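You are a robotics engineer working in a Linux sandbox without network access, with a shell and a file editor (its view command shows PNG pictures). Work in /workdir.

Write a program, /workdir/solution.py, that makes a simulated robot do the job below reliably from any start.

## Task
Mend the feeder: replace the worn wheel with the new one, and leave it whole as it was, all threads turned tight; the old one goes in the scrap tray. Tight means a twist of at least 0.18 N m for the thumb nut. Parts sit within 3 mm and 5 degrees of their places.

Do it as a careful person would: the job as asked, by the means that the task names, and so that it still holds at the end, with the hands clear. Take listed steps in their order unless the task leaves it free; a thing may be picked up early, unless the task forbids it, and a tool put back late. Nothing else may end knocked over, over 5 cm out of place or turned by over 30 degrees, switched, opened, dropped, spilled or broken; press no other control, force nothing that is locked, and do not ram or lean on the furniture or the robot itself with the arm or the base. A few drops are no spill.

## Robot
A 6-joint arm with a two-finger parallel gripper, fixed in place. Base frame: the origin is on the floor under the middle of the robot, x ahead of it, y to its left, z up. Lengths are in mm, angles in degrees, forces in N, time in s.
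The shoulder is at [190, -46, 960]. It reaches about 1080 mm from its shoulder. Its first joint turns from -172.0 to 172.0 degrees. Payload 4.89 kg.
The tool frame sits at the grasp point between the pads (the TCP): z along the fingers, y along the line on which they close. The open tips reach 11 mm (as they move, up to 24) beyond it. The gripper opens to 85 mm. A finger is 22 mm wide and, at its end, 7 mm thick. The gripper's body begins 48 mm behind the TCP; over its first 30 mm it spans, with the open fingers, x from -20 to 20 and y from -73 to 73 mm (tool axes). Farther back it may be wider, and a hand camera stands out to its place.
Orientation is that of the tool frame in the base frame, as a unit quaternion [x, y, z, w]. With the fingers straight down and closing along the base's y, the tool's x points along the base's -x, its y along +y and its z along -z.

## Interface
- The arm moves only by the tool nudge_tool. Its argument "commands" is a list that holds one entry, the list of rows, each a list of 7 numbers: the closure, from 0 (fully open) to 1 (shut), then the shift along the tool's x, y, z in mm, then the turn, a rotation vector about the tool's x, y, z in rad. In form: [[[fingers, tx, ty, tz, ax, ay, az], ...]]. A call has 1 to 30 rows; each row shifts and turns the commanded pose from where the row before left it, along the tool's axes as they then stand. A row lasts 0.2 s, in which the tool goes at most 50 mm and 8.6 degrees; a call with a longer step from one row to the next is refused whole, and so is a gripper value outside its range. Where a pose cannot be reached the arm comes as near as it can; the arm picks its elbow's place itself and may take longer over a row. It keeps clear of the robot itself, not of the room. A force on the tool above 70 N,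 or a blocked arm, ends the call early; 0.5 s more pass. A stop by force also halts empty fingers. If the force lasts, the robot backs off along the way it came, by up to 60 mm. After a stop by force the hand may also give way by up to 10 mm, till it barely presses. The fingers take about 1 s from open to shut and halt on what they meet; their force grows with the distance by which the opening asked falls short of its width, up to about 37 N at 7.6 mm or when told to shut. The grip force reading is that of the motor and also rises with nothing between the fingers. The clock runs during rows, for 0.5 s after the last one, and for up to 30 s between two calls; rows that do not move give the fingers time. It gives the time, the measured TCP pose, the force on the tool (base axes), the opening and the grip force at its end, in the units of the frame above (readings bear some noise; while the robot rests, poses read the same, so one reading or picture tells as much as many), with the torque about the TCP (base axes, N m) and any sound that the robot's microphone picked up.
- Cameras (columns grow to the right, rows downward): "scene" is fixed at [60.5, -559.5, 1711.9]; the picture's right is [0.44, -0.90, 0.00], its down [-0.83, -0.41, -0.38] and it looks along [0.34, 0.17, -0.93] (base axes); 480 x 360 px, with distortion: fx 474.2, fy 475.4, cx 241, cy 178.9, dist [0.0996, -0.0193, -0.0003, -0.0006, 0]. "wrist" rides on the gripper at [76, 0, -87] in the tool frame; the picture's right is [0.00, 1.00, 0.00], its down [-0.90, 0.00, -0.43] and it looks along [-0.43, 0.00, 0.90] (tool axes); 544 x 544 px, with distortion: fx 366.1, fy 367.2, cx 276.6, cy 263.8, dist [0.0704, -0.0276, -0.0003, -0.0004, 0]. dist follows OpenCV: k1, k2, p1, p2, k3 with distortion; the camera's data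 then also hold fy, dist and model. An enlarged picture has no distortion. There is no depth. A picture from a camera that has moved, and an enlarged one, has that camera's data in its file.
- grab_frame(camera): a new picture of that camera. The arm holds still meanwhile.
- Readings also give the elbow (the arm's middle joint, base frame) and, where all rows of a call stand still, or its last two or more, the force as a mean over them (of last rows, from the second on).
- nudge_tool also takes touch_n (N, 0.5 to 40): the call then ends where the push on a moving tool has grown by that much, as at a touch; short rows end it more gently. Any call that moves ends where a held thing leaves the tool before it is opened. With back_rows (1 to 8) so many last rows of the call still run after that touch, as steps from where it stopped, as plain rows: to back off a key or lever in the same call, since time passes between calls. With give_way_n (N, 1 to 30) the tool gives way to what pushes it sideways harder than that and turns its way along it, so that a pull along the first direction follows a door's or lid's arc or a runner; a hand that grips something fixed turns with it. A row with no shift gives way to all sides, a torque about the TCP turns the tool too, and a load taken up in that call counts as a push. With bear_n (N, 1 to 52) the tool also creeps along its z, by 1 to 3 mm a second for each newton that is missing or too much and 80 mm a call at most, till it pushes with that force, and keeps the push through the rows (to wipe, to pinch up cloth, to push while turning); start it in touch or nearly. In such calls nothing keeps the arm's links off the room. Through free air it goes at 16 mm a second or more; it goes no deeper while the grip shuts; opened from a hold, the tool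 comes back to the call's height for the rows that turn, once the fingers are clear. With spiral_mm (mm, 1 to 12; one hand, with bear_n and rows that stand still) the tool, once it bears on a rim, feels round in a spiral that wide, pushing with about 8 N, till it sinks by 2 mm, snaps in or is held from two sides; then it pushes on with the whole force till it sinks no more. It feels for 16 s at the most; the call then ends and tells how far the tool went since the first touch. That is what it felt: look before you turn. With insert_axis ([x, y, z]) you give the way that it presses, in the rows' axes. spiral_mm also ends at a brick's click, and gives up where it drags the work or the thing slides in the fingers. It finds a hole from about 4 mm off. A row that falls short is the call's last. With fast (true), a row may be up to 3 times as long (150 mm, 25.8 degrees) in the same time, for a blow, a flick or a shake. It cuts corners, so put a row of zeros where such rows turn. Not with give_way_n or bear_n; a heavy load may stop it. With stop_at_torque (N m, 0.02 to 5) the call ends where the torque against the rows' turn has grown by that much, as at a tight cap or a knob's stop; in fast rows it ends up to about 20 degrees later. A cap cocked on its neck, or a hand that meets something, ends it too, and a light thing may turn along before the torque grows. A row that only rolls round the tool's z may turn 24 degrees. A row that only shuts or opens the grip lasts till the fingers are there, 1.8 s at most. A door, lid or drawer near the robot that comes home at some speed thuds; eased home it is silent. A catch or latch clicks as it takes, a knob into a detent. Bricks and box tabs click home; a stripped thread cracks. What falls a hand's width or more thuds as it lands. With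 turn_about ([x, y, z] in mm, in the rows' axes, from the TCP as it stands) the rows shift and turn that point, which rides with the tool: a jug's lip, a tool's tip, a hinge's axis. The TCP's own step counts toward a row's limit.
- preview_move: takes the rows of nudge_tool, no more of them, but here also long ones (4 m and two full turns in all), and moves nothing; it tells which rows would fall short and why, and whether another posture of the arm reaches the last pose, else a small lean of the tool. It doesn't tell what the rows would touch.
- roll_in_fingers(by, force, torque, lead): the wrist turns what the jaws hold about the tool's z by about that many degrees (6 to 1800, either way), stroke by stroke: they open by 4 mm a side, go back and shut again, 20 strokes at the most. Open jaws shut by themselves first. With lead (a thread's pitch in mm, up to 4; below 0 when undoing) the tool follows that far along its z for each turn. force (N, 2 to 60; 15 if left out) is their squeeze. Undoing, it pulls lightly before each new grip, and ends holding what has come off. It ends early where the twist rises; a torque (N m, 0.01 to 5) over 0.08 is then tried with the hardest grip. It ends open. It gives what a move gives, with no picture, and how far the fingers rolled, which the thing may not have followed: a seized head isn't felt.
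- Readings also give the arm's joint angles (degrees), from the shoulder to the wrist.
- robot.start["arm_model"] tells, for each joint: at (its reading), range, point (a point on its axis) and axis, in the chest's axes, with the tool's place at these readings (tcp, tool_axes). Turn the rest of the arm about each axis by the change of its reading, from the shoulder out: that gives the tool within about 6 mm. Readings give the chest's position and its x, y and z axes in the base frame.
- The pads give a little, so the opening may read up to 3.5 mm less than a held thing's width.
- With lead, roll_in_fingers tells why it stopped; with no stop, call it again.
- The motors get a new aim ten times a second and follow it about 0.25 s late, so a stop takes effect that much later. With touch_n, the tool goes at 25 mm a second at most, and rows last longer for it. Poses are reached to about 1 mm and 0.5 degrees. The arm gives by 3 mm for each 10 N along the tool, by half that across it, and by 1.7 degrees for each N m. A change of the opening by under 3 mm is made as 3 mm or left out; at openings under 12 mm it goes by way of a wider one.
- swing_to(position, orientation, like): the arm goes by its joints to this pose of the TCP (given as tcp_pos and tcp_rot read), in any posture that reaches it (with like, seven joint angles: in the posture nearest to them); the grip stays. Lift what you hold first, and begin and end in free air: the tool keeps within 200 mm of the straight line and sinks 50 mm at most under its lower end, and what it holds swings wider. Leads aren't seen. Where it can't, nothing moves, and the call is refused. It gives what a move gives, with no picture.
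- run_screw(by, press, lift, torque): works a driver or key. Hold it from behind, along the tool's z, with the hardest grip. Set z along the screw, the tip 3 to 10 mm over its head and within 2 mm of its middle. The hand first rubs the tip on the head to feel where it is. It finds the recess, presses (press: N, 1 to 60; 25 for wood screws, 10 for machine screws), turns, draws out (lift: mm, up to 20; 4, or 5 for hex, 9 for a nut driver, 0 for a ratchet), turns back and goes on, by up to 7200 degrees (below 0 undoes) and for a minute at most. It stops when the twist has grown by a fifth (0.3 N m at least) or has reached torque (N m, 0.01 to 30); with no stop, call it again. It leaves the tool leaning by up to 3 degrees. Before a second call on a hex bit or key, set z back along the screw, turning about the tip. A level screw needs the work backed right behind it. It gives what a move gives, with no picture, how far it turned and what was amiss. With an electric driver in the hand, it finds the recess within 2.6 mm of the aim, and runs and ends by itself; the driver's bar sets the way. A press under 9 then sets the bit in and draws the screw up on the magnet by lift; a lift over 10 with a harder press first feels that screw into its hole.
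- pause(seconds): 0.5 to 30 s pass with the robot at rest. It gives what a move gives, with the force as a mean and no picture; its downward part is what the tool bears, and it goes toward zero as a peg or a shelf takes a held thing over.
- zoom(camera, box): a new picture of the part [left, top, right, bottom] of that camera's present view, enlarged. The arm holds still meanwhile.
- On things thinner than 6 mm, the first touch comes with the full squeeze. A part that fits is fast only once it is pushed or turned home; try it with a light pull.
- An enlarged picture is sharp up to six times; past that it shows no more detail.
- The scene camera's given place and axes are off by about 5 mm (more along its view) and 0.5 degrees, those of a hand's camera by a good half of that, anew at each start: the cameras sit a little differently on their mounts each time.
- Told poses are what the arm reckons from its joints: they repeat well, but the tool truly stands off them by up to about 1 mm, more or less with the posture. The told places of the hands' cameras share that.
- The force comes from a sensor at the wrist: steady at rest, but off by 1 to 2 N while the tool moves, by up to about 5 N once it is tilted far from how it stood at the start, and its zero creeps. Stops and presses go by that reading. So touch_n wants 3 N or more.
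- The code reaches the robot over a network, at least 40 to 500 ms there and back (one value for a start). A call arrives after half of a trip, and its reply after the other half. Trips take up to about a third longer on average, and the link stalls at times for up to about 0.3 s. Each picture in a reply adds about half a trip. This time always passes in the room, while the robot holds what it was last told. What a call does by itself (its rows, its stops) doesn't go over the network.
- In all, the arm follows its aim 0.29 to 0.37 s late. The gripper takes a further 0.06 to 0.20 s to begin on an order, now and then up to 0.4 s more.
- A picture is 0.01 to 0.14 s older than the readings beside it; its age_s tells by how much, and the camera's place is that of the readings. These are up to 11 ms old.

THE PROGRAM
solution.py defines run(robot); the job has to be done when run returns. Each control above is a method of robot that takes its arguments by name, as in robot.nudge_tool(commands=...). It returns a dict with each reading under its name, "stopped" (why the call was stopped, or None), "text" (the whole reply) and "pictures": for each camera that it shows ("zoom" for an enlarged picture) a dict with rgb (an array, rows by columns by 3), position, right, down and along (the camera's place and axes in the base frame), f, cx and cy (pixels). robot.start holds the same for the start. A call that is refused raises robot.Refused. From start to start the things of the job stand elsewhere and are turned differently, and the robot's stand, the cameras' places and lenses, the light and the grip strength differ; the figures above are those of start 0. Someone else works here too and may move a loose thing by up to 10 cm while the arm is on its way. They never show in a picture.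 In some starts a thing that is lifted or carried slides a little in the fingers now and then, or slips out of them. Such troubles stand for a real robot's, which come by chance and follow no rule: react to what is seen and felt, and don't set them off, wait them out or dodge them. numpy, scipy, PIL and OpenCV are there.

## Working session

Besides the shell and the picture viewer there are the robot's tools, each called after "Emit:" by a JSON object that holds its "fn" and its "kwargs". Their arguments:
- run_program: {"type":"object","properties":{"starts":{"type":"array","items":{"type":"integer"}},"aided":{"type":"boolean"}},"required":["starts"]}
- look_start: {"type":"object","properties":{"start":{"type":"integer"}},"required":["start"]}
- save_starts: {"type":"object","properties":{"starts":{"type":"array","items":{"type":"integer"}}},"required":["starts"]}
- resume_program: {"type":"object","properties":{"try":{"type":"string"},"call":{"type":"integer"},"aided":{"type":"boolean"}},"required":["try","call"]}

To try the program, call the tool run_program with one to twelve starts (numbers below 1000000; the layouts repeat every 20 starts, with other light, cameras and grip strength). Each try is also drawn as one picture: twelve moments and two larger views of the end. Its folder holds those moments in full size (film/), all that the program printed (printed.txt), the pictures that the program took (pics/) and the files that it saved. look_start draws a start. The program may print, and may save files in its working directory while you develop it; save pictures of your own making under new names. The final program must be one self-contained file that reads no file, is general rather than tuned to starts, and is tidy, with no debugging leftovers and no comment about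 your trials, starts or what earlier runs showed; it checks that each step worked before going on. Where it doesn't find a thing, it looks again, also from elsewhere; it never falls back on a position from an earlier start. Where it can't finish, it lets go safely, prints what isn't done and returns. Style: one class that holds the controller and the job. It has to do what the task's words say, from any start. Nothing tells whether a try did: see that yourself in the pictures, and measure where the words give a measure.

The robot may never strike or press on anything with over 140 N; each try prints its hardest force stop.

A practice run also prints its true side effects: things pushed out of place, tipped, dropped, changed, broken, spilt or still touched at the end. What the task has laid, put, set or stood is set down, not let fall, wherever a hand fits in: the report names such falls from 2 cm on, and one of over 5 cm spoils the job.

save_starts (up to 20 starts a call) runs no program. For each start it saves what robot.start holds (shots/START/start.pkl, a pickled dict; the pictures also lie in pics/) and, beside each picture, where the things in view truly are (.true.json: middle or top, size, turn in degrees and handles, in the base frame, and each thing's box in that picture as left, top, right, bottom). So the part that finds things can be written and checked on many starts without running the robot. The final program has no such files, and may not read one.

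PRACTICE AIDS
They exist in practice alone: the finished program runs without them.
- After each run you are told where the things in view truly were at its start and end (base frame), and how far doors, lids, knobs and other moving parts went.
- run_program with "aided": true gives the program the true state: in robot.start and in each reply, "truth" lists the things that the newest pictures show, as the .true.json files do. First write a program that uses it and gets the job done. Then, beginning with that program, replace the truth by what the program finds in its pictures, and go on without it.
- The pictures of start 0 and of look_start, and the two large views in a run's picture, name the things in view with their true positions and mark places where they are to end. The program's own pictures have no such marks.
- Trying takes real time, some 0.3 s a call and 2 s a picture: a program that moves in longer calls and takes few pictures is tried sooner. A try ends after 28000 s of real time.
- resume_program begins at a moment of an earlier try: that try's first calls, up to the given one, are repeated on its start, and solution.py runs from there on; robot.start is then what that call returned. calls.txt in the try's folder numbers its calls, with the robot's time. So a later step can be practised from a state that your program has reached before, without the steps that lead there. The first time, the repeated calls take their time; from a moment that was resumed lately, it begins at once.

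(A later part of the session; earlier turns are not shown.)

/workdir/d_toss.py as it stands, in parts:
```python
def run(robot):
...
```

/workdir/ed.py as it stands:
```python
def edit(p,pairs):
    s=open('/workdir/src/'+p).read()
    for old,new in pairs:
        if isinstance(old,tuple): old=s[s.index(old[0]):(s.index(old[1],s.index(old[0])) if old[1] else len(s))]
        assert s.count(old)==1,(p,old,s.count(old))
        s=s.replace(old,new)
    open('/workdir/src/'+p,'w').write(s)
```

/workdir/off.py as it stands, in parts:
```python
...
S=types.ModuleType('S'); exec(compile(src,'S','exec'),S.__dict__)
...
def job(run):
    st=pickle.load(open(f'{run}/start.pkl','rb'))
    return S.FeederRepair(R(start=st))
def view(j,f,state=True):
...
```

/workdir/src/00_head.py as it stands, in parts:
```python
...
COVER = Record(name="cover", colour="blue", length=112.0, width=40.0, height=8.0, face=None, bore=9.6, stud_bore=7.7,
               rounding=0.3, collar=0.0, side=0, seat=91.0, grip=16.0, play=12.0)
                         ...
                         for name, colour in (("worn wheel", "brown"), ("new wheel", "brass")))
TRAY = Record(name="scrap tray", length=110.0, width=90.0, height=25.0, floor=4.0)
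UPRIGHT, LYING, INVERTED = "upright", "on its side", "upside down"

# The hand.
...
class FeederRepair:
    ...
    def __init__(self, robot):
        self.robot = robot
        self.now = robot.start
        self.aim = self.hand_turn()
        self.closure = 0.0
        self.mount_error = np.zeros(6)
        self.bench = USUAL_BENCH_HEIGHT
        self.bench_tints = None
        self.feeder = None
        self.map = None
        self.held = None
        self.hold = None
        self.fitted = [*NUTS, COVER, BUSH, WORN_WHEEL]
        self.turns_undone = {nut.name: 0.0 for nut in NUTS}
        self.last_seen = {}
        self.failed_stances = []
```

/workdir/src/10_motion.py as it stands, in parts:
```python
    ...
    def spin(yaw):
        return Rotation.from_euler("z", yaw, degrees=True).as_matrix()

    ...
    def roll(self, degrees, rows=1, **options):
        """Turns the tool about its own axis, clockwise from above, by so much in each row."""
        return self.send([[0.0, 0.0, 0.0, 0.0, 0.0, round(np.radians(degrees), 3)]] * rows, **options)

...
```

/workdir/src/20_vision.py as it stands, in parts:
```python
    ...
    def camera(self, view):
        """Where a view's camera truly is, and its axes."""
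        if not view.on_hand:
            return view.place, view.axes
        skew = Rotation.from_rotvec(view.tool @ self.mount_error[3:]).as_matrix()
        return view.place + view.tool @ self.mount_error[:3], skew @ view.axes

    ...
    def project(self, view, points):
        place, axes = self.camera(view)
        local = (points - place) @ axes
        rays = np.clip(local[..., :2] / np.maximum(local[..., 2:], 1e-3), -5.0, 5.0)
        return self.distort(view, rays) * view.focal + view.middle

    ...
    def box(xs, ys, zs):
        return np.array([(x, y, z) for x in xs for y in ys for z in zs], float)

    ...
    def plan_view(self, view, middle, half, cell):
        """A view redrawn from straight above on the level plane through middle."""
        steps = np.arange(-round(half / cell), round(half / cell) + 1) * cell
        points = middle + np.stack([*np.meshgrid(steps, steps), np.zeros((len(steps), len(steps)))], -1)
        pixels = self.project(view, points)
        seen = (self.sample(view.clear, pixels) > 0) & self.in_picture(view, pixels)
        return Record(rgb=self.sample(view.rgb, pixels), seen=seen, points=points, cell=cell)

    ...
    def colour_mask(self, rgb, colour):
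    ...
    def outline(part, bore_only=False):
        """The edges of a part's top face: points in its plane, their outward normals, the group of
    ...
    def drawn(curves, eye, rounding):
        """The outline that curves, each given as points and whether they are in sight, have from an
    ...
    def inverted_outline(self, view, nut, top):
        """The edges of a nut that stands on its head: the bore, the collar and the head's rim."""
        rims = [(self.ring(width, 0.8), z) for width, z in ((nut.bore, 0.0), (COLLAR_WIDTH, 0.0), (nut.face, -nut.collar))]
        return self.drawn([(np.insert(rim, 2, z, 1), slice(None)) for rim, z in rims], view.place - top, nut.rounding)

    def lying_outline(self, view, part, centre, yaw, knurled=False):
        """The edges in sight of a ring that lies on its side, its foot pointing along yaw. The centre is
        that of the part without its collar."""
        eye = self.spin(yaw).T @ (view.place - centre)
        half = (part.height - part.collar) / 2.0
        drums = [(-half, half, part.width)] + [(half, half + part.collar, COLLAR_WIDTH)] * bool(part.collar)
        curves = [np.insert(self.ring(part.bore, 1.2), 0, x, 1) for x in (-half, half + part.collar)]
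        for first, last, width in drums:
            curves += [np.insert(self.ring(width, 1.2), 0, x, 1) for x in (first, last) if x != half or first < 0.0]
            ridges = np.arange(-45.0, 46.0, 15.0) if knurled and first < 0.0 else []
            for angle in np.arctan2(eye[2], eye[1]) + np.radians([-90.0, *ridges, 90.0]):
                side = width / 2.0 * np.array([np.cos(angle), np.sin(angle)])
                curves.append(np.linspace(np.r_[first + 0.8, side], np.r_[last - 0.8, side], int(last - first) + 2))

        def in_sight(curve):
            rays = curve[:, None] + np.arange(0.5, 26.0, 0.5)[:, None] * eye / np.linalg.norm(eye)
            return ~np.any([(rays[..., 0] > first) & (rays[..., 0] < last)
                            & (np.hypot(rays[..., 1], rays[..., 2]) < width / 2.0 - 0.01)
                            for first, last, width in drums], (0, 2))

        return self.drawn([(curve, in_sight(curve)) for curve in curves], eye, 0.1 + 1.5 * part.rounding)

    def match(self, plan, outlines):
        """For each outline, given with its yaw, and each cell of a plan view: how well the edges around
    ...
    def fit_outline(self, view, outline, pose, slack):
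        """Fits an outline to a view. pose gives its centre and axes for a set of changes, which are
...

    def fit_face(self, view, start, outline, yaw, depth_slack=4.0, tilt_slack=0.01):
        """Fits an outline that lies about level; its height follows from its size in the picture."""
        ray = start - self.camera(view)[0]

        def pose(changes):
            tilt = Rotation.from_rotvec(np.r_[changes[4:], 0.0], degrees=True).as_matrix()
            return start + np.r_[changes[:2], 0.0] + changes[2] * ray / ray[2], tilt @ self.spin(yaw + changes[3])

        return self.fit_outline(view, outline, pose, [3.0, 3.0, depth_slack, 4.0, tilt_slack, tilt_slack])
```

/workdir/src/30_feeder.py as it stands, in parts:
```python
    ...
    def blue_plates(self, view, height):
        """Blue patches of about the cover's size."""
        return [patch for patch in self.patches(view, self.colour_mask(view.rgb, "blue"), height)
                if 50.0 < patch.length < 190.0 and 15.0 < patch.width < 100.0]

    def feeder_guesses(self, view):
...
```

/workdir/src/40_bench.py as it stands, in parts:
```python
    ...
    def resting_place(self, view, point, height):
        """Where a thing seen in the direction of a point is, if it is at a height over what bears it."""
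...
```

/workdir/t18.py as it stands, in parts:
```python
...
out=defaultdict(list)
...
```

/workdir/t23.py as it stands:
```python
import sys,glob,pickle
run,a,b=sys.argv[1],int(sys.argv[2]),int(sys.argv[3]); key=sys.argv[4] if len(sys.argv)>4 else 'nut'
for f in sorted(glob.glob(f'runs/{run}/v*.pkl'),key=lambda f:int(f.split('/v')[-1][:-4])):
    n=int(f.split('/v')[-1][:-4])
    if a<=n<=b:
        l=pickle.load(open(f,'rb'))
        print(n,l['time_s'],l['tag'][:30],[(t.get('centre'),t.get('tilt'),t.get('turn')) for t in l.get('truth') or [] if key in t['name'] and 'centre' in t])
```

View /workdir/m.png

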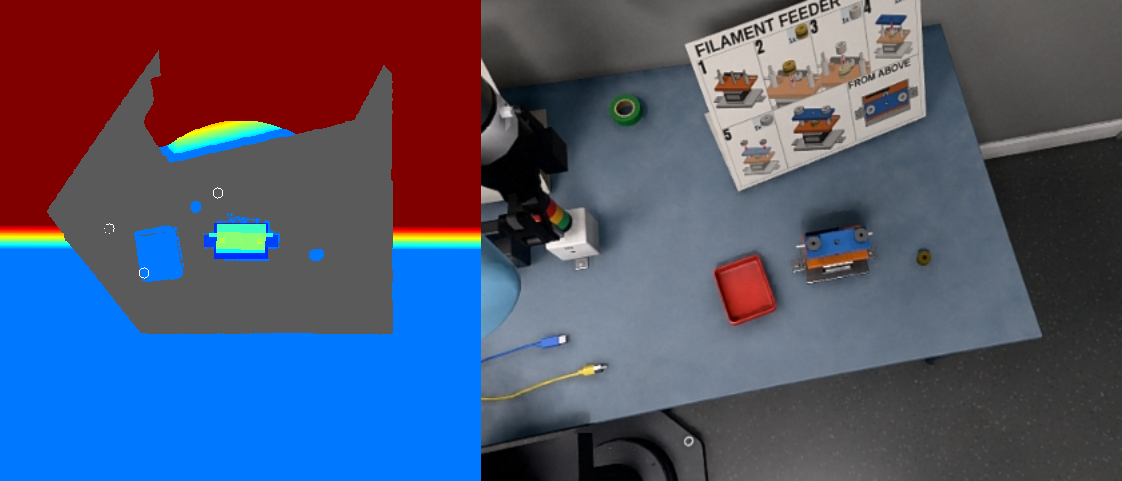

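```bash
cd /workdir; cat t18.py t19.py mont.py; python3 -c "
import pickle;d=pickle.load(open('zooms.pkl','rb'));print(len(d),d[0])"; du -sh runs; df -h . | tail -1
```

```text
from off import *
import re
# collect zooms with non-upright parts
from collections import defaultdict
out=defaultdict(list)
for r in sorted(glob.glob('runs/01[6-8]_start*')):
    try: log=open(r+'/log.txt').read().split('\n')
    except: continue
    for a,b in zip(log,log[1:]):
        if 'zoom look_closely<inspect' in a and '# inspect' in b:
            n=int(a.split()[0]); m=re.match(r"\s+# inspect '([^']+)', \[([^\]]+)\]",b); name=m.group(1); near=np.array([float(x) for x in m.group(2).split(',')])
            out['all'].append((r,n,name,near,b.strip().endswith('None'),'grasp' in a))
pickle.dump(out['all'],open('zooms.pkl','wb'))
print(len(out['all']))
key=lambda n:{'cover':'feeder cover'}.get(n,n.replace('left ','').replace('right ',''))
rows=[]
for r,n,name,near,none,g in out['all']:
    # truth from this or earlier pictures
    t=None
    for k in range(n,max(0,n-12),-1):
        try: l=pickle.load(open(f'{r}/v{k:03d}.pkl','rb'))
        except: continue
        c=[t for t in l.get('truth') or [] if t['name']==key(name) and 'centre' in t and np.linalg.norm((np.array(t['centre'])-near)[:2])<16]
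        if c: t=c[0]; break
    rows.append((r,n,name,near,none,g,t))
pickle.dump(rows,open('zooms.pkl','wb'))
from collections import Counter
print(Counter((key(x[2]),x[6] and round(x[6]['tilt']/10)*10,x[4]) for x in rows))
for x in rows:
    if x[6] and x[6]['tilt']>10 and 'nut' not in x[2]: print(x[0],x[1],x[2],x[6]['tilt'],x[4],x[5])
from off import *
from multiprocessing import Pool
cv2.setNumThreads(1)
rows=pickle.load(open('zooms.pkl','rb'))
P={p.name:p for p in (*S.NUTS,S.COVER,S.BUSH,S.WORN_WHEEL,S.NEW_WHEEL)}
def best(j,v,outl,near,radius):
    size=np.linalg.norm(outl[0][0].points,axis=1).max()
    cell=max(0.3,0.8*np.linalg.norm(near-v.place)/v.focal[0])
    plan=j.plan_view(v,near,radius+size+2,cell); sc=j.match(plan,outl)*(np.linalg.norm(plan.points-near,axis=2)<=radius)
    k,r,c=np.unravel_index(np.argmax(sc),sc.shape); return sc.max(),plan.points[r,c],outl[k][1],sc.max((1,2))
def one(x):
    r,n,name,near,none,g,t=x; part=P[name]
    j=job(r); v=view(j,f'{r}/v{n:03d}.pkl')
    c=j.resting_place(v,near,part.width/2)
    outl=[(j.lying_outline(v,part,c,y,True),y) for y in np.arange(0,360 if part.collar else 180,6.)]
    s,p,y,all_=best(j,v,outl,c,14)
    opp=np.roll(all_,-int(y/6))[25:36].max() if part.collar else 0
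    f=j.fit_face(v,p,j.lying_outline(v,part,p,y),y,0.01)
    si=su=0; f2=j.fit_face(v,p,j.lying_outline(v,part,p,y+180),y+180,0.01); opp=(round(opp,2),round(f2.share,2))
    su=best(j,v,[(j.outline(part),0)],near,14)[0]
    if part.collar: si=best(j,v,[(j.inverted_outline(v,part,near),0)],near,14)[0]
    return r[-7:],n,name,t and t['tilt'],g,round(s,2),opp,round(f.share,2),round(si,2),round(su,2),t and np.round(f.centre-t['centre'],1)
if __name__=='__main__':
    sel=[x for x in rows if 'nut' in x[2] and not x[5]][::2]
    with Pool(2) as p: res=p.map(one,sel,4)
    pickle.dump(res,open('t19.pkl','wb'))
    for x in res:
        if x[3] in (90,180): print(*x)
    o=[x for x in res if x[3] not in (90,180)]
    print('false lying'); [print(*x) for x in sorted(o,key=lambda x:-x[5])[:14]]
    #; [print(*x) for x in sorted(o,key=lambda x:-x[8])[:22]]
import cv2, numpy as np, sys
# usage: mont.py out size cols files...
out,size,cols=sys.argv[1],int(sys.argv[2]),int(sys.argv[3])
ims=[]
for f in sys.argv[4:]:
    im=cv2.imread(f)
    if im is None: print('missing',f); continue
    k=size/max(im.shape[:2]); im=cv2.resize(im,None,fx=k,fy=k,interpolation=cv2.INTER_AREA if k<1 else cv2.INTER_CUBIC)
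    c=np.zeros((size,size,3),np.uint8); c[:im.shape[0],:im.shape[1]]=im[:size,:size]
    cv2.putText(c,'/'.join(f.split('/')[-3:])[-38:],(3,13),0,0.42,(0,255,255),1)
    ims.append(c)
while len(ims)%cols: ims.append(np.zeros_like(ims[0]))
cv2.imwrite(out,np.vstack([np.hstack(ims[i:i+cols]) for i in range(0,len(ims),cols)]))
659 ('runs/016_start1', 55, 'new wheel', array([632.09, 297.62, 755.7 ]), False, False, {'name': 'new wheel', 'centre': [633.0, 299.0, 748.0], 'size': [24.0, 23.0, 16.0], 'yaw': -77.0, 'tilt': 0, 'foot_top_z': [740.0, 756.0]})
6.2G	runs
/dev/vda        252G  7.6G   74G  10% /
```

```bash
cd /workdir; ls runs | sed 's/_start.*//' | uniq -c | tr '\n' ' '; echo; for d in runs/01[3-6]_*; do echo "$d: $(grep -h -i 'slipped\|Giving\|mended' $d/printed.txt | cut -c1-70 | tr '\n' '|')"; done; grep -h -i "left the tool" runs/01[3-6]_*/log.txt | cut -c1-110
```

```text
      1 002       1 003       1 004       1 005       1 006       1 007       1 008       1 009       1 010       1 012       8 013       2 014       4 015       6 016       3 017      12 018       8 019 
runs/013_start10: 
runs/013_start11: 
runs/013_start15: 
runs/013_start17: 
runs/013_start2: 
runs/013_start4: 
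runs/013_start7: 
runs/013_start8: 
runs/014_start1: Giving up: the right thumb nut was not found. Not done: fit the right |
runs/014_start15: Trying again: the spacer bush slipped out of the fingers.|Trying again: the spacer bush slipped out of the fingers.|Giving up: the spacer bush was not found. Not done: take off the space|
runs/015_start1: Giving up: no free spot was found for the new wheel. Not done: fit the|
runs/015_start15: Giving up: no free spot was found for the new wheel. Not done: fit the|
runs/015_start4: Giving up: the nuts were not seen from enough sides. Not done: look th|
runs/015_start8: Giving up: no free spot was found for the new wheel. Not done: fit the|
runs/016_start1: The feeder is mended.|
runs/016_start10: Trying again: the right thumb nut slipped out of the fingers.|The feeder is mended.|
runs/016_start15: Trying again: the new wheel slipped out of the fingers.|The feeder is mended.|
runs/016_start2: The feeder is mended.|
runs/016_start4: Trying again: the cover slipped out of the fingers.|The feeder is mended.|
runs/016_start8: Trying again: the cover slipped out of the fingers.|Giving up: the cover needed a better grip. Not done: fit the cover; fi|
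261 t482.6 nudg travel<park<put_aside p[554.7, -559.5, 905.4] j7=-28.4 F[-0.8, 0.1, 0.1] Mz0.01 o0.0/23  stopp
288 t525.9 nudg travel<park<put_aside p[574.5, -573.9, 904.8] j7=50.1 F[-0.6, -0.1, 1.0] Mz0.04 o0.0/26  stopp
219 t358.0 nudg travel<park<put_aside p[545.6, -449.7, 790.8] j7=-146.6 F[-0.1, -0.4, -0.2] Mz0.02 o0.0/15  st
345 t625.8 nudg travel<put_on<refit p[394.8, -582.7, 814.7] j7=-71.2 F[0.2, 0.4, -0.6] Mz-0.01 o0.0/26  stoppe
238 t369.0 nudg travel<park<put_aside p[781.4, 355.7, 812.9] j7=16.9 F[-0.6, -0.1, 0.3] Mz-0.02 o1.3/1  stoppe
433 t644.8 nudg travel<put_on<refit p[414.2, -628.5, 883.4] j7=18.6 F[-0.2, 0.5, 0.1] Mz-0.01 o5.9/1  stopped 
```

```bash
cd /workdir; cp -r src src_019; python3 - <<'E'
from ed import edit
edit('20_vision.py',[
(('    def lying_outline','        half = (part.height'),'''    def lying_outline(self, view, part, centre, yaw, pitch=0.0, knurled=False):
        """The edges in sight of a ring that lies on its side, its foot pointing along yaw and raised by
        pitch. The centre is that of the part without its collar."""
        tipped = Rotation.from_euler("y", -pitch, degrees=True).as_matrix()
        eye = (view.place - centre) @ self.spin(yaw) @ tipped
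'''),
('''        return self.drawn([(curve, in_sight(curve)) for curve in curves], eye, 0.1 + 1.5 * part.rounding)''',
'''        return self.drawn([(curve @ tipped.T, in_sight(curve)) for curve in curves], tipped @ eye,
                          0.1 + 1.5 * part.rounding)'''),
])
E
sed -i 's/01\[6-8\]/01[6-9]/' t18.py; python3 t18.py | cut -c1-900
cat > t25.py <<'E'
from off import *
from multiprocessing import Pool
import time
cv2.setNumThreads(1)
rows=pickle.load(open('zooms.pkl','rb'))
P={p.name:p for p in (*S.NUTS,S.COVER,S.BUSH,S.WORN_WHEEL,S.NEW_WHEEL)}
def best(j,v,outl,near,radius):
    size=np.linalg.norm(outl[0][0].points,axis=1).max()
    cell=max(0.3,0.8*np.linalg.norm(near-v.place)/v.focal[0])
    plan=j.plan_view(v,near,radius+size+2,cell); sc=j.match(plan,outl)*(np.linalg.norm(plan.points-near,axis=2)<=radius)
    k,r,c=np.unravel_index(np.argmax(sc),sc.shape); return sc.max(),plan.points[r,c],outl[k][1]
def one(x):
    r,n,name,near,none,g,t=x; part=P[name]; nut=bool(part.collar)
    j=job(r); v=view(j,f'{r}/v{n:03d}.pkl'); out={}
    for pitch in (-60,-45,-30,-15,0,15,30,45,60):
        if pitch<0 and not nut: continue
        c=j.resting_place(v,near,part.face/2)
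        s,p,y=best(j,v,[(j.lying_outline(v,part,c,y,pitch,nut),y) for y in np.arange(0,360,8.)],c,14)
        f=j.fit_face(v,p,j.lying_outline(v,part,p,y,pitch),y,0.01)
        out[pitch]=(round(float(s),2),round(float(f.share),2),int(y),f.centre)
    s,p,_=best(j,v,[(j.outline(part),0)],near,14); f=j.fit_face(v,p,j.outline(part),0,0.3); f2=j.fit_face(v,p,j.outline(part),0,tilt_slack=1.5)
    out['up']=(round(float(s),2),round(float(f.share),2),round(float(f2.share),2),round(float(f.least_share),2))
    if nut:
        s,p,_=best(j,v,[(j.inverted_outline(v,part,near),0)],near,14); f=j.fit_face(v,p,j.inverted_outline(v,part,p),0,0.3)
        out['inv']=(round(float(s),2),round(float(f.share),2))
    return r[5:],n,name,t and t['tilt'],g,out,t and t['centre']
if __name__=='__main__':
    sel=[x for x in rows if x[2]!='cover' and not x[5]]
    odd=[x for x in sel if x[6] and 8<x[6]['tilt']<172]
    rest=[x for x in sel if x not in odd] if 0 else [x for x in sel if not(x[6] and 8<x[6]['tilt']<172)]
    sel=odd+rest[::4]; print(len(odd),len(sel)); t0=time.time()
    with Pool(2) as p: res=p.map(one,sel,2)
    pickle.dump(res,open('t25.pkl','wb')); print(time.time()-t0)
E
OMP_NUM_THREADS=1 timeout 570 python3 t25.py
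```

```text
971
Counter({('thumb nut', None, True): 439, ('thumb nut', 0, False): 131, ('thumb nut', None, False): 62, ('new wheel', 0, False): 61, ('thumb nut', 90, True): 43, ('feeder cover', 0, False): 39, ('thumb nut', 90, False): 31, ('spacer bush', 0, False): 28, ('spacer bush', 90, False): 21, ('thumb nut', 180, False): 19, ('thumb nut', 0, True): 17, ('spacer bush', None, True): 15, ('feeder cover', None, False): 13, ('spacer bush', None, False): 12, ('feeder cover', 180, False): 10, ('worn wheel', 0, False): 9, ('worn wheel', None, False): 4, ('new wheel', None, False): 4, ('thumb nut', 150, True): 3, ('thumb nut', 60, True): 3, ('thumb nut', 180, True): 2, ('new wheel', 180, False): 2, ('feeder cover', 0, True): 1, ('new wheel', None, True): 1, ('worn wheel', 90, False): 1})
runs/018_start13 336 new wheel 180 False False
runs/018_start13 341 new wheel 180 False True
runs/018_start14 391 spacer bush 90 False False
runs/018_start14 396 spacer bush 90 False True
runs/018_start14 406 spacer bush 90 False False
runs/018_start14 411 spacer bush 90 False True
runs/018_start14 457 spacer bush 90 False False
runs/018_start14 462 spacer bush 90 False True
runs/018_start14 513 cover 180 False False
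runs/018_start14 518 cover 180 False True
runs/018_start16 211 spacer bush 90 False False
runs/018_start16 219 spacer bush 90 False False
runs/018_start16 224 spacer bush 90 False True
runs/018_start16 234 spacer bush 90 False False
runs/018_start16 242 spacer bush 90 False False
runs/018_start16 247 spacer bush 90 False True
runs/018_start6 364 spacer bush 90 False False
runs/018_start6 372 spacer bush 90 False False
runs/018_start6 377 spacer bush 90 False True
runs/018_start7 209 spacer bush 90 False False
runs/018_start7 217 spacer bush 90 False False
runs/018_start7 222 spacer bush 90 False True
runs/018_start7 233 spacer bush 90 False False
runs/018_start7 241 spacer bush 90 False False
runs/018_start7 246 spacer bush 90 False True
runs/018_start7 458 cover 180 False False
runs/018_start7 463 cover 180 False True
runs/018_start7 482 cover 180 False False
runs/018_start7 487 cover 180 False True
runs/018_start9 248 worn wheel 90 False False
runs/019_start18 790 cover 180 False False
runs/019_start18 795 cover 180 False True
runs/019_start18 928 cover 180 False False
runs/019_start18 933 cover 180 False True
93 266
```

```bash
cd /workdir; sed -i 's/(-60,-45,-30,-15,0,15,30,45,60)/(-60,-35,0,35,60)/; s/rest\[::4\]/rest[::5]/' t25.py; mkdir -p /tmp/t25; cp -r src /tmp/t25/; (OMP_NUM_THREADS=1 nohup python3 t25.py > t25.out 2>&1 &) ; sleep 5; cat runs/019_start18/toss.txt | grep -v heard | sed -n '/TOSS cover/,$p' | cut -c1-110 | head -40; python3 t23.py 019_start3 693 700 cover;  python3 t23.py 019_start18 800 830 cover; grep -l . runs/019_start*/toss.txt | xargs grep -A1 "TOSS cover" | grep landed | cut -c1-80
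```

```text
TOSS cover [ -2  54 143] 0 call 782
   landed ('[ 31 132   4]', 180)
   in hand at 801
TOSS cover [-89  67 110] 0 call 805
      820 Trying again: the fingers met something on their way down.
      837 Trying again: the fingers met something on their way down.
      855 Trying again: the fingers met something on their way down.
      873 Trying again: the fingers met something on their way down.
      891 Trying again: the fingers met something on their way down.
   in hand at 913
TOSS cover [-120  -37   67] 0 call 920
   landed ('[-126  -34    4]', 180)
   in hand at 940
TOSS cover [ 51  47 142] 0 call 945
   landed ('[37 95  8]', 4)
   in hand at 965
TOSS spacer bush [-102   39   78] 0 call 991
   landed ('[-101   38    7]', 0)
   in hand at 1010
TOSS spacer bush [-73 -19 118] -35 call 1015
   landed ('[-28 -64   7]', 0)
   in hand at 1038
693 1124.7 look<l<overlook<all_sightings [([500.0, 350.0, 765.0], 17, None)]
697 1129.7 look<l<overlook<all_sightings [([500.0, 350.0, 765.0], 17, None)]
700 1133.4 look<l<overlook<sightings_on_f [([500.0, 350.0, 765.0], 17, None)]
801 1488.8 look_closely<check_hold<pick_u [([611.0, 488.0, 766.0], 180, None)]
808 1502.0 look<l<overlook<all_sightings []
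811 1506.2 look<l<overlook<find []
813 1508.2 look_closely<inspect<find<stan []
818 1517.9 look_closely<inspect<grasp<pic []
825 1532.1 look<l<overlook<all_sightings []
828 1535.9 look<l<overlook<find []
830 1538.0 look_closely<inspect<find<stan []
runs/019_start18/toss.txt-   landed ('[ 31 132   4]', 180)
runs/019_start18/toss.txt-   landed ('[-126  -34    4]', 180)
runs/019_start18/toss.txt-   landed ('[37 95  8]', 4)
runs/019_start3/toss.txt-   landed ('[-129   -6   25]', 17)
```

```bash
cd /workdir; sleep 420; cat t25.out; cat > t26.py <<'E'
import pickle,numpy as np
res=pickle.load(open('t25.pkl','rb'))
def line(x):
    o=x[5]; return f"{x[0]} {x[1]} {x[2][-6:]} t={x[3]} up{o['up']} inv{o.get('inv')} "+' '.join(f"{p}:{o[p][0]}/{o[p][1]}" for p in o if isinstance(p,int))
print('ASKEW'); [print(line(x)) for x in res if x[3] is not None and 8<x[3]<172 and x[3]!=90]
def stats(name,sel,f):
    v=np.array([f(x[5]) for x in sel]); print(name,len(sel),np.percentile(v,[0,5,25,50,75,95,100]).round(2)) if len(sel) else 0
for nut in (True,False):
  for lab,c in (('none',lambda t:t is None),('up',lambda t:t is not None and (t<=8 or (t>=172 and not nut))),('lying',lambda t:t==90),('inv',lambda t:nut and t is not None and t>=172)):
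    sel=[x for x in res if ('nut' in x[2])==nut and c(x[3])]
    print('--',nut,lab)
    stats(' up score',sel,lambda o:o['up'][0]); stats(' up share',sel,lambda o:max(o['up'][1:3]))
    stats(' lying   ',sel,lambda o:o[0][0]); stats(' askew   ',sel,lambda o:max(o[p][0] for p in o if isinstance(p,int) and p))
E
python3 t26.py
```

```text
93 231
398.9526228904724
ASKEW
019_start0 193 mb nut t=151 up(0.37, 0.46, 0.61, 0.23) inv(0.35, 0.5) -60:0.38/0.82 -35:0.38/0.82 0:0.26/0.72 35:0.35/0.8 60:0.35/0.71
019_start0 202 mb nut t=151 up(0.9, 0.85, 0.8, 0.31) inv(0.63, 0.75) -60:0.42/0.8 -35:0.38/0.83 0:0.3/0.77 35:0.35/0.79 60:0.53/0.75
019_start0 250 mb nut t=151 up(0.35, 0.44, 0.63, 0.23) inv(0.3, 0.53) -60:0.32/0.74 -35:0.26/0.71 0:0.29/0.72 35:0.24/0.68 60:0.3/0.86
019_start5 354 mb nut t=57 up(0.49, 0.43, 0.59, 0.08) inv(0.37, 0.49) -60:0.52/0.82 -35:0.62/0.95 0:0.33/0.65 35:0.51/0.75 60:0.48/0.68
019_start5 367 mb nut t=57 up(0.49, 0.57, 0.5, 0.38) inv(0.4, 0.52) -60:0.48/0.67 -35:0.61/0.94 0:0.46/0.85 35:0.43/0.74 60:0.4/0.79
019_start5 389 mb nut t=57 up(0.5, 0.56, 0.56, 0.38) inv(0.42, 0.56) -60:0.51/0.73 -35:0.65/0.96 0:0.48/0.89 35:0.54/0.76 60:0.46/0.87
-- True none
 up score 98 [0.07 0.13 0.15 0.23 0.52 0.58 0.76]
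 up share 98 [0.19 0.24 0.45 0.5  0.58 0.74 0.84]
 lying    98 [0.07 0.14 0.21 0.26 0.3  0.34 0.44]
 askew    98 [0.11 0.23 0.25 0.3  0.36 0.42 0.55]
-- True up
 up score 15 [0.69 0.74 0.84 0.88 0.9  0.96 0.98]
 up share 15 [0.77 0.81 0.86 0.91 0.95 0.97 1.  ]
 lying    15 [0.22 0.23 0.24 0.25 0.25 0.27 0.27]
 askew    15 [0.34 0.37 0.4  0.42 0.48 0.51 0.52]
-- True lying
 up score 73 [0.37 0.38 0.4  0.42 0.51 0.54 0.55]
 up share 73 [0.46 0.5  0.57 0.61 0.67 0.69 0.71]
 lying    73 [0.26 0.4  0.46 0.55 0.58 0.64 0.66]
 askew    73 [0.38 0.39 0.42 0.43 0.5  0.55 0.6 ]
-- True inv
 up score 6 [0.74 0.75 0.77 0.79 0.81 0.87 0.89]
 up share 6 [0.73 0.73 0.74 0.76 0.76 0.8  0.81]
 lying    6 [0.3  0.3  0.31 0.31 0.32 0.34 0.35]
 askew    6 [0.42 0.43 0.46 0.48 0.51 0.58 0.6 ]
-- False none
 up score 5 [0.13 0.15 0.24 0.33 0.97 0.98 0.98]
 up share 5 [0.42 0.42 0.44 0.45 0.98 0.98 0.98]
 lying    5 [0.26 0.3  0.47 0.49 0.49 0.55 0.56]
 askew    5 [0.24 0.27 0.38 0.42 0.69 0.8  0.83]
-- False up
 up score 14 [0.97 0.98 0.98 0.99 0.99 0.99 0.99]
 up share 14 [0.97 0.98 0.99 1.   1.   1.   1.  ]
 lying    14 [0.43 0.44 0.44 0.46 0.52 0.57 0.58]
 askew    14 [0.66 0.74 0.83 0.86 0.89 0.9  0.91]
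-- False lying
 up score 14 [0.34 0.41 0.49 0.49 0.5  0.51 0.52]
 up share 14 [0.27 0.29 0.35 0.38 0.42 0.49 0.5 ]
 lying    14 [0.79 0.79 0.81 0.84 0.86 0.86 0.86]
 askew    14 [0.51 0.57 0.61 0.62 0.64 0.65 0.66]
-- False inv
```

```bash
cd /workdir; python3 - <<'E'
import pickle,subprocess
res=pickle.load(open('t25.pkl','rb')); fs=[]
for x in res:
    o=x[5]; a=max((o[p][:2],p) for p in o if isinstance(p,int) and p)
    if x[3] is None and a[0][0]>(0.41 if 'nut' in x[2] else 0.6): print(x[0],x[1],x[2],a,o['up']); fs.append(f'runs/{x[0]}/v{x[1]:03d}.jpg')
subprocess.run(['python3','mont.py','m.png','260','6',*fs,'runs/019_start0/v193.jpg','runs/019_start0/v202.jpg','runs/019_start5/v354.jpg'])
E
```

```text
018_start14 240 worn wheel ((0.83, 0.54), 60) (0.98, 0.98, 0.98, 0.98)
018_start14 327 new wheel ((0.69, 0.65), 60) (0.97, 0.98, 0.98, 0.98)
018_start9 513 right thumb nut ((0.43, 0.92), -60) (0.75, 0.78, 0.79, 0.15)
018_start9 561 right thumb nut ((0.44, 0.9), -60) (0.73, 0.82, 0.84, 0.27)
018_start9 620 right thumb nut ((0.42, 0.89), -60) (0.75, 0.79, 0.8, 0.19)
019_start16 308 left thumb nut ((0.55, 0.93), -60) (0.76, 0.72, 0.76, 0.0)
019_start18 137 left thumb nut ((0.44, 0.86), -60) (0.27, 0.61, 0.64, 0.42)
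019_start3 226 left thumb nut ((0.43, 0.92), -60) (0.71, 0.73, 0.74, 0.15)
```

View /workdir/m.png

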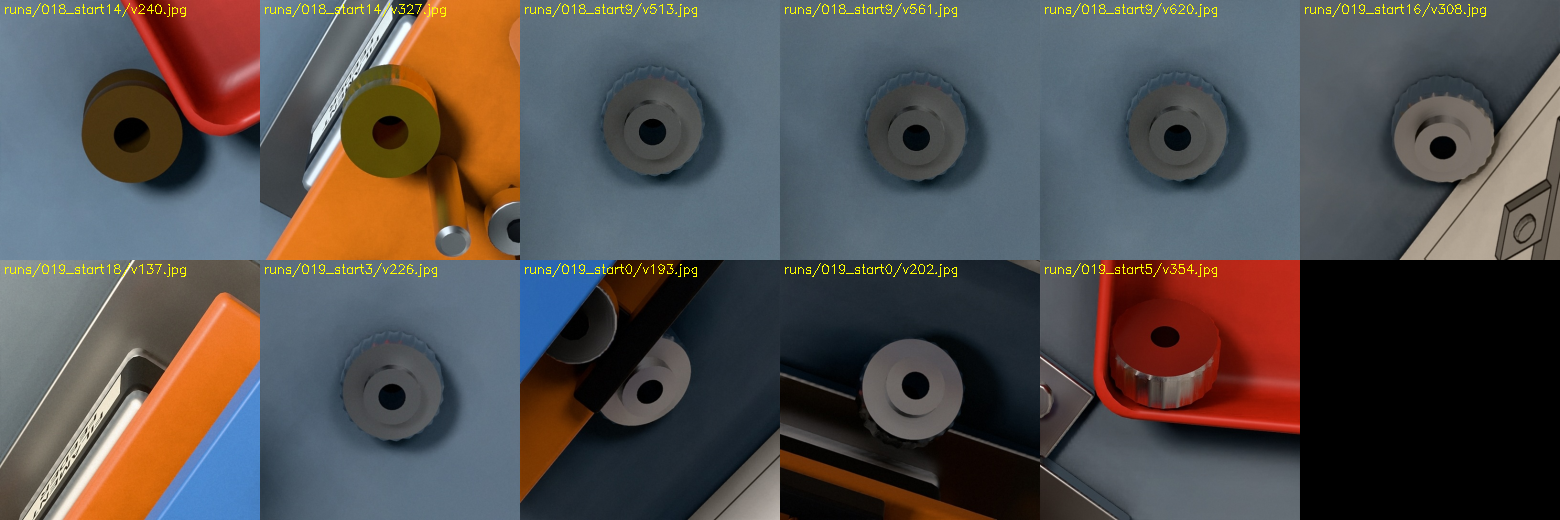

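```bash
cd /workdir; python3 - <<'E'
from ed import edit
edit('00_head.py',[
('''TRAY = Record(name="scrap tray", length=110.0, width=90.0, height=25.0, floor=4.0)
UPRIGHT, LYING, INVERTED = "upright", "on its side", "upside down"
''','''UPRIGHT, LYING, INVERTED, ASKEW = "upright", "on its side", "upside down", "askew"

# The scrap tray, and its floor and walls as boxes.
TRAY = Record(name="scrap tray", length=110.0, width=90.0, height=25.0)
TRAY_FLOOR = ((-55.0, 55.0), (-45.0, 45.0), 4.0)
TRAY_WALLS = [(along, across, TRAY.height)
              for along, across in (((-55.0, -51.0), (-45.0, 45.0)), ((51.0, 55.0), (-45.0, 45.0)),
                                    ((-55.0, 55.0), (-45.0, -41.0)), ((-55.0, 55.0), (41.0, 45.0)))]
'''),
('''        self.feeder = None
''','''        self.feeder = None
        self.tray = None
'''),
('''        self.failed_stances = []
''','''        self.failed_stances = []
        self.missed_grips = 0
'''),
])
edit('20_vision.py',[
(('    def fit_face',None),'''    def fit_face(self, view, start, outline, yaw, tilt=(0.0, 0.0), depth_slack=4.0, tilt_slack=0.01):
        """Fits the outline of a face that is tilted about so much; its height follows from its size in
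        the picture."""
        ray = start - self.camera(view)[0]

        def pose(changes):
            turn = Rotation.from_euler("xyz", np.r_[tilt, yaw] + changes[3:], degrees=True).as_matrix()
            return start + np.r_[changes[:2], 0.0] + changes[2] * ray / ray[2], turn

        return self.fit_outline(view, outline, pose, [3.0, 3.0, depth_slack, tilt_slack, tilt_slack, 4.0])

    def fit_silhouette(self, view, plate, tilt):
        """Turns and shifts a block of the cover's size, from a first tilt, till it just covers a patch.
        Gives what fit_face starts from."""
        block = self.box(*[(-size / 2.0, size / 2.0) for size in (COVER.length, COVER.width)], (-COVER.height, 0.0))
        hull = cv2.convexHull(plate.pixels.astype(np.float32))[:, 0]
        way = np.cumsum(np.linalg.norm(hull - np.roll(hull, 1, 0), axis=1))
        border = np.transpose([np.interp(np.linspace(0.0, way[-1], 80), way, axis, period=way[-1]) for axis in hull.T])

        def misses(pose):
            corners = self.project(view, pose[:3] + Rotation.from_euler("xyz", pose[3:], degrees=True).apply(block))
            corners = corners[cv2.convexHull(corners.astype(np.float32), returnPoints=False)[:, 0]]
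            normals = (np.roll(corners, -1, 0) - corners)[:, ::-1] * [1.0, -1.0]
            outside = ((border[:, None] - corners) * normals).sum(2) / np.linalg.norm(normals, axis=1)
            return (outside.max(1) + 0.5) * np.linalg.norm(plate.centre - view.place) / view.focal[0]

        first = np.r_[plate.centre, tilt, plate.yaw]
        fit = least_squares(lambda pose: np.r_[misses(pose), (pose - first) / 30.0], first, loss="soft_l1", max_nfev=40)
        return Record(centre=fit.x[:3], tilt=fit.x[3:5], yaw=fit.x[5], cost=fit.cost)
'''),
])
edit('30_feeder.py',[
('''                if 50.0 < patch.length < 190.0 and 15.0 < patch.width < 100.0]
''','''                if 50.0 < patch.length < 190.0 and 8.0 < patch.width < 100.0]

    def cover_poses(self, view, plate):
        """The poses in which the cover would look like a blue patch, the likeliest first."""
        return sorted((self.fit_silhouette(view, plate, tilt)
                       for tilt in ((0.0, 0.0), (0.0, 35.0), (0.0, -35.0), (45.0, 0.0), (-45.0, 0.0))),
                      key=lambda pose: pose.cost)
'''),
])
E
cat > t27.py <<'E'
from off import *
import time
from scipy.spatial.transform import Rotation
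for f in sys.argv[1:]:
    r,n=f.split(':'); r='runs/'+r; j=job(r); v=view(j,f'{r}/v{int(n):03d}.pkl')
    print(f,v.tag[:20],[(t['centre'],t['tilt'],t['yaw']) for t in v.truth if 'cover' in t['name']])
    for pl in j.blue_plates(v,j.bench+8):
        t=time.time(); ps=j.cover_poses(v,pl); t=time.time()-t
        for p in ps[:3]:
            fit=j.fit_face(v,p.centre,j.outline(S.COVER),p.yaw,p.tilt,tilt_slack=3.)
            print('  ',round(pl.length),round(pl.width),p.centre,p.tilt,round(p.yaw),round(p.cost,1),'->',fit.centre,round(np.degrees(np.arccos(fit.turn[2,2])),1),round(fit.share,2),round(fit.least_share,2),round(t,2))
E
python3 t27.py 019_start3:693 019_start3:697 019_start3:700 019_start18:811 019_start18:813 019_start18:818 019_start18:790 018_start14:513
```

```text
019_start3:693 look<l<overlook<all_ [([500.0, 350.0, 765.0], 17, 10.0)]
   111 54 [500.36 348.5  794.26] [ 4.36 27.86] 10 59.2 -> [502.81 350.71 775.73] 23.8 0.48 0.22 0.16
   111 54 [500.33 348.68 794.01] [ 2.85 27.78] 10 59.4 -> [503.62 351.12 771.91] 22.9 0.55 0.18 0.16
   111 54 [500.37 348.51 794.18] [ 4.47 27.82] 10 60.2 -> [502.8  350.71 775.7 ] 23.8 0.48 0.23 0.16
019_start3:697 look<l<overlook<all_ [([500.0, 350.0, 765.0], 17, 10.0)]
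   111 57 [497.76 346.92 833.  ] [ 3.8  34.92] 10 88.2 -> [498.48 348.03 829.54] 36.6 0.35 0.12 0.18
   111 57 [497.76 346.93 832.94] [ 3.81 34.9 ] 10 88.8 -> [497.29 347.59 830.26] 39.3 0.34 0.17 0.18
   111 57 [497.77 346.93 832.91] [ 3.9  34.89] 10 89.5 -> [497.73 347.87 835.13] 37.1 0.31 0.09 0.18
   130 38 [915.53 754.72 665.68] [63.11 -3.62] 11 11.2 -> [881.01 723.83 702.45] 50.7 0.68 0.57 0.11
   130 38 [915.58 754.77 665.62] [63.09 -3.62] 11 12.4 -> [882.96 725.82 700.24] 49.8 0.68 0.57 0.11
   130 38 [915.52 754.71 665.69] [63.1  -3.61] 11 13.0 -> [881.44 724.27 701.97] 50.5 0.68 0.57 0.11
019_start3:700 look<l<overlook<sigh [([500.0, 350.0, 765.0], 17, 10.0)]
   51 44 [523.13 359.18 741.8 ] [  9.08 -61.97] 3 149.6 -> [517.48 356.94 718.23] 57.8 0.32 0.19 0.24
   51 44 [575.64 361.1  825.88] [ 43.96 -25.65] 6 278.6 -> [577.14 361.27 824.68] 49.4 0.31 0.29 0.24
   51 44 [576.27 361.22 827.02] [ 44.48 -24.97] 6 278.8 -> [576.99 361.35 828.63] 48.0 0.31 0.28 0.24
   90 47 [765.91 613.11 822.45] [-34.48  32.43] 58 208.8 -> [761.91 606.81 828.71] 46.8 0.28 0.18 0.26
   90 47 [800.14 657.73 735.61] [-27.76 -46.17] 30 310.4 -> [798.52 656.68 735.9 ] 49.1 0.28 0.23 0.26
   90 47 [801.16 659.84 734.28] [-28.45 -45.98] 29 310.6 -> [798.6  656.75 735.8 ] 49.6 0.28 0.24 0.26
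019_start18:811 look<l<overlook<find []
   113 42 [528.57 434.68 753.46] [-4.18 -3.81] 165 6.6 -> [529.3  435.82 747.83] 1.2 1.0 1.0 0.1
   113 42 [528.61 434.58 753.62] [-4.68 -4.15] 165 7.0 -> [529.3  435.82 747.83] 1.2 1.0 1.0 0.1
   113 42 [528.55 434.72 753.39] [-4.03 -3.68] 165 7.2 -> [529.29 435.82 747.84] 1.1 1.0 1.0 0.1
   101 60 [815.84 626.7  729.78] [-0.45 -7.71] 144 272.1 -> [838.76 642.88 711.11] 3.8 0.38 0.24 0.18
   101 60 [820.58 631.1  725.23] [-1.52 -7.83] 145 273.1 -> [839.38 643.32 710.74] 3.7 0.39 0.29 0.18
   101 60 [805.52 617.09 739.61] [ 1.55 -7.48] 144 274.3 -> [836.47 640.82 711.95] 4.2 0.35 0.17 0.18
019_start18:813 look_closely<inspect []
   113 43 [529.35 434.3  753.58] [-5.3  -5.67] 166 4.6 -> [529.23 436.02 748.47] 0.2 1.0 1.0 0.17
   113 43 [529.36 434.27 753.66] [-5.42 -5.79] 166 5.0 -> [529.23 436.02 748.47] 0.2 1.0 1.0 0.17
   113 43 [529.35 434.22 753.7 ] [-5.79 -5.81] 166 5.3 -> [529.23 436.02 748.48] 0.2 1.0 1.0 0.17
019_start18:818 look_closely<inspect []
   117 41 [528.21 436.25 749.58] [ 0.53 -0.61] 164 3.5 -> [529.   436.14 748.29] 0.5 0.93 0.84 0.16
   117 41 [528.21 436.25 749.58] [ 0.53 -0.61] 164 4.1 -> [529.02 436.13 748.28] 0.5 0.92 0.83 0.16
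   117 41 [528.22 436.25 749.58] [ 0.54 -0.6 ] 164 4.1 -> [529.03 436.13 748.27] 0.5 0.92 0.83 0.16
019_start18:790 look_closely<inspect [([611.0, 487.0, 744.0], 180, 45.0)]
   114 41 [610.55 487.92 752.47] [-0.06  2.12] 45 1.1 -> [610.76 487.97 748.65] 0.6 1.0 1.0 0.18
   114 41 [610.55 487.92 752.51] [-0.04  2.18] 45 1.6 -> [610.76 487.97 748.65] 0.6 1.0 1.0 0.18
   114 41 [610.55 487.92 752.43] [-0.08  2.08] 45 1.7 -> [610.76 487.97 748.65] 0.6 1.0 1.0 0.18
018_start14:513 look_closely<inspect [([326.0, -672.0, 744.0], 180, -61.0)]
   113 42 [ 326.64 -670.58  762.65] [ 0.32 -8.92] 119 5.4 -> [ 325.97 -672.41  749.02] 0.3 1.0 1.0 0.19
   113 42 [ 326.64 -670.58  762.69] [ 0.31 -8.95] 119 5.7 -> [ 325.97 -672.41  749.02] 0.3 1.0 1.0 0.19
   113 42 [ 326.65 -670.58  762.64] [ 0.5  -8.91] 119 6.2 -> [ 325.97 -672.41  749.02] 0.3 1.0 1.0 0.19S:575: RuntimeWarning: invalid value encountered in divide
```

```bash
cd /workdir; cat > t28.py <<'E'
from off import *
ims=[]
for f in sys.argv[1:]:
    r,n=f.split(':'); r='runs/'+r; j=job(r); v=view(j,f'{r}/v{int(n):03d}.pkl')
    im=v.rgb[...,::-1].astype(np.uint8).copy(); m=j.colour_mask(v.rgb,'blue').astype(np.uint8)
    t=[t for t in v.truth if 'cover' in t['name']]; c=j.project(v,np.array(t[0]['centre'])) if t else np.array(im.shape[1::-1])/2
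    big=cv2.resize(im,None,fx=2,fy=2,interpolation=cv2.INTER_CUBIC)
    cs,_=cv2.findContours(cv2.resize(m,None,fx=2,fy=2,interpolation=cv2.INTER_NEAREST),cv2.RETR_EXTERNAL,cv2.CHAIN_APPROX_NONE); cv2.drawContours(big,cs,-1,(0,255,0),1)
    ims.append(cv2.getRectSubPix(big,(450,450),tuple(float(x) for x in c*2)))
cv2.imwrite('m.png',np.hstack(ims))
E
python3 t28.py 019_start3:693 019_start3:697 019_start18:811
```

```text
(no output)
```

View /workdir/m.png

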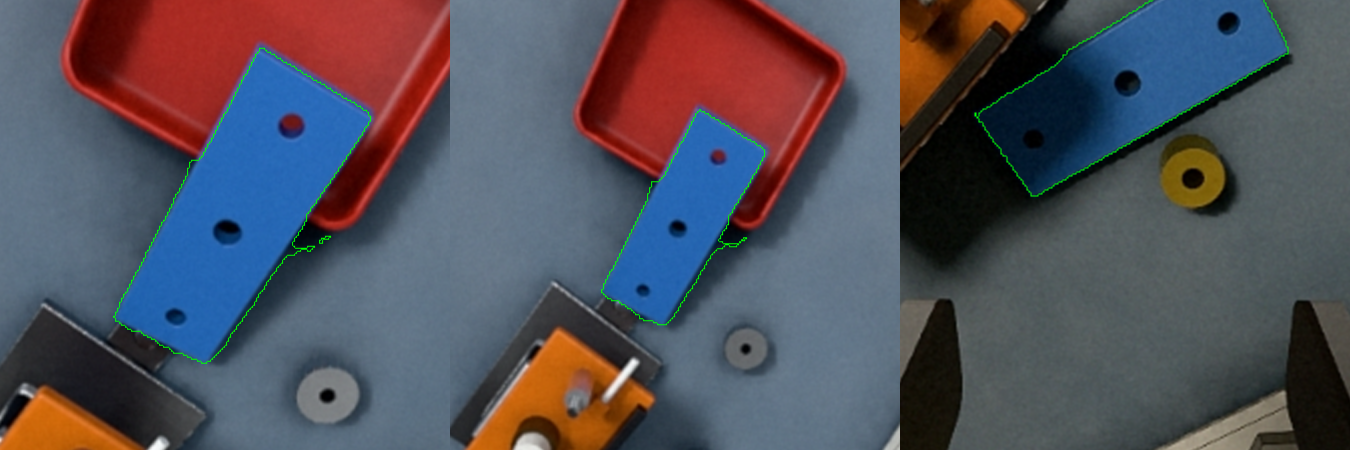

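```bash
cd /workdir; python3 - <<'E'
from ed import edit
edit('20_vision.py',[
(('        hull = cv2.convexHull(plate.pixels','        def misses(pose):'),'''        scale = np.linalg.norm(plate.centre - view.place) / view.focal[0]
        mask = np.zeros_like(view.clear)
        mask[tuple(plate.pixels.T[::-1])] = 1
        border = max(cv2.findContours(mask, cv2.RETR_EXTERNAL, cv2.CHAIN_APPROX_NONE)[0], key=len)[:, 0]
        border = border[::len(border) // 100 + 1]

'''),
('''            outside = ((border[:, None] - corners) * normals).sum(2) / np.linalg.norm(normals, axis=1)
            return (outside.max(1) + 0.5) * np.linalg.norm(plate.centre - view.place) / view.focal[0]

        first = np.r_[plate.centre, tilt, plate.yaw]
        fit = least_squares(lambda pose: np.r_[misses(pose), (pose - first) / 30.0], first, loss="soft_l1", max_nfev=40)
''','''            outside = ((border[:, None] - corners) * normals).sum(2) / (np.linalg.norm(normals, axis=1) + 1e-6)
            return outside.max(1) * scale

        first = np.r_[plate.centre, tilt, plate.yaw]
        fit = least_squares(lambda pose: np.r_[misses(pose), (pose - first) / 20.0], first, loss="cauchy", max_nfev=40)
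'''),
])
E
sed -i 's/ps\[:3\]/ps[:2]/' t27.py; python3 t27.py 019_start3:693 019_start3:697 019_start18:811 019_start18:813 019_start18:818 019_start18:790 018_start14:513
```

```text
019_start3:693 look<l<overlook<all_ [([500.0, 350.0, 765.0], 17, 10.0)]
   111 54 [-115.86  358.17  748.3 ] [  0. -35.] 10 3.4 -> [-115.86  358.17  748.3 ] 35.0 0.0 0.0 0.21
   111 54 [ 581.6   358.17 1133.17] [  -0.   -592.29] 10 7.8 -> [ 581.6   358.17 1133.17] 127.7 0.0 0.0 0.21
019_start3:697 look<l<overlook<all_ [([500.0, 350.0, 765.0], 17, 10.0)]
   111 57 [492.21 350.98 771.17] [  8.54 -35.  ] 5 30.5 -> [491.8  350.1  777.66] 42.7 0.35 0.25 0.21
   111 57 [502.54 354.01 753.22] [-2.69 13.38] 9 44.5 -> [499.98 351.14 773.65] 19.2 0.85 0.82 0.21
   130 38 [939.67 778.75 637.92] [69.96 -4.94] 10 66.3 -> [901.52 742.62 682.32] 36.8 0.62 0.37 0.28
   130 38 [838.76 688.02 746.93] [-21.36  -5.43] 10 67.0 -> [841.59 690.2  746.68] 16.3 0.33 0.31 0.28
019_start18:811 look<l<overlook<find []
   113 42 [529.06 435.72 746.81] [-8.58 -0.47] 164 10.7 -> [529.3  435.83 747.82] 1.2 1.0 1.0 0.27
   113 42 [529.05 435.73 746.77] [-8.58 -0.39] 164 11.4 -> [529.3  435.83 747.81] 1.2 1.0 1.0 0.27
   101 60 [794.24 604.53 750.94] [ 4.01 -6.24] 142 99.5 -> [804.07 612.33 742.6 ] 3.3 0.31 0.29 0.29
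   101 60 [794.62 604.9  750.56] [ 3.94 -6.28] 142 100.0 -> [805.37 613.   741.05] 2.3 0.32 0.27 0.29
019_start18:813 look_closely<inspect []
   113 43 [529.49 437.09 746.65] [3.8  0.88] 164 7.4 -> [529.24 436.02 748.46] 0.2 1.0 1.0 0.15
   113 43 [529.48 437.09 746.6 ] [3.69 0.99] 164 8.1 -> [529.24 436.02 748.46] 0.2 1.0 1.0 0.15
019_start18:818 look_closely<inspect []
   117 41 [530.08 435.95 747.39] [-0.09 -0.11] 164 0.8 -> [529.02 436.13 748.28] 0.5 0.91 0.84 0.18
   117 41 [530.07 435.95 747.4 ] [-0.09 -0.12] 164 1.5 -> [529.   436.14 748.3 ] 0.5 0.93 0.84 0.18
019_start18:790 look_closely<inspect [([611.0, 487.0, 744.0], 180, 45.0)]
   114 41 [610.94 488.2  748.01] [ 0.63 -0.3 ] 45 1.3 -> [610.77 487.98 748.63] 0.6 1.0 1.0 0.1
   114 41 [610.93 488.2  747.98] [ 0.59 -0.36] 45 2.0 -> [610.77 487.98 748.62] 0.6 1.0 1.0 0.1
018_start14:513 look_closely<inspect [([326.0, -672.0, 744.0], 180, -61.0)]
   113 42 [ 326.48 -672.77  749.19] [-0.05 -1.35] 119 3.4 -> [ 325.97 -672.41  749.01] 0.3 1.0 1.0 0.16
   113 42 [ 326.48 -672.77  749.23] [-0.07 -1.41] 119 4.1 -> [ 325.97 -672.41  749.01] 0.3 1.0 1.0 0.16
```

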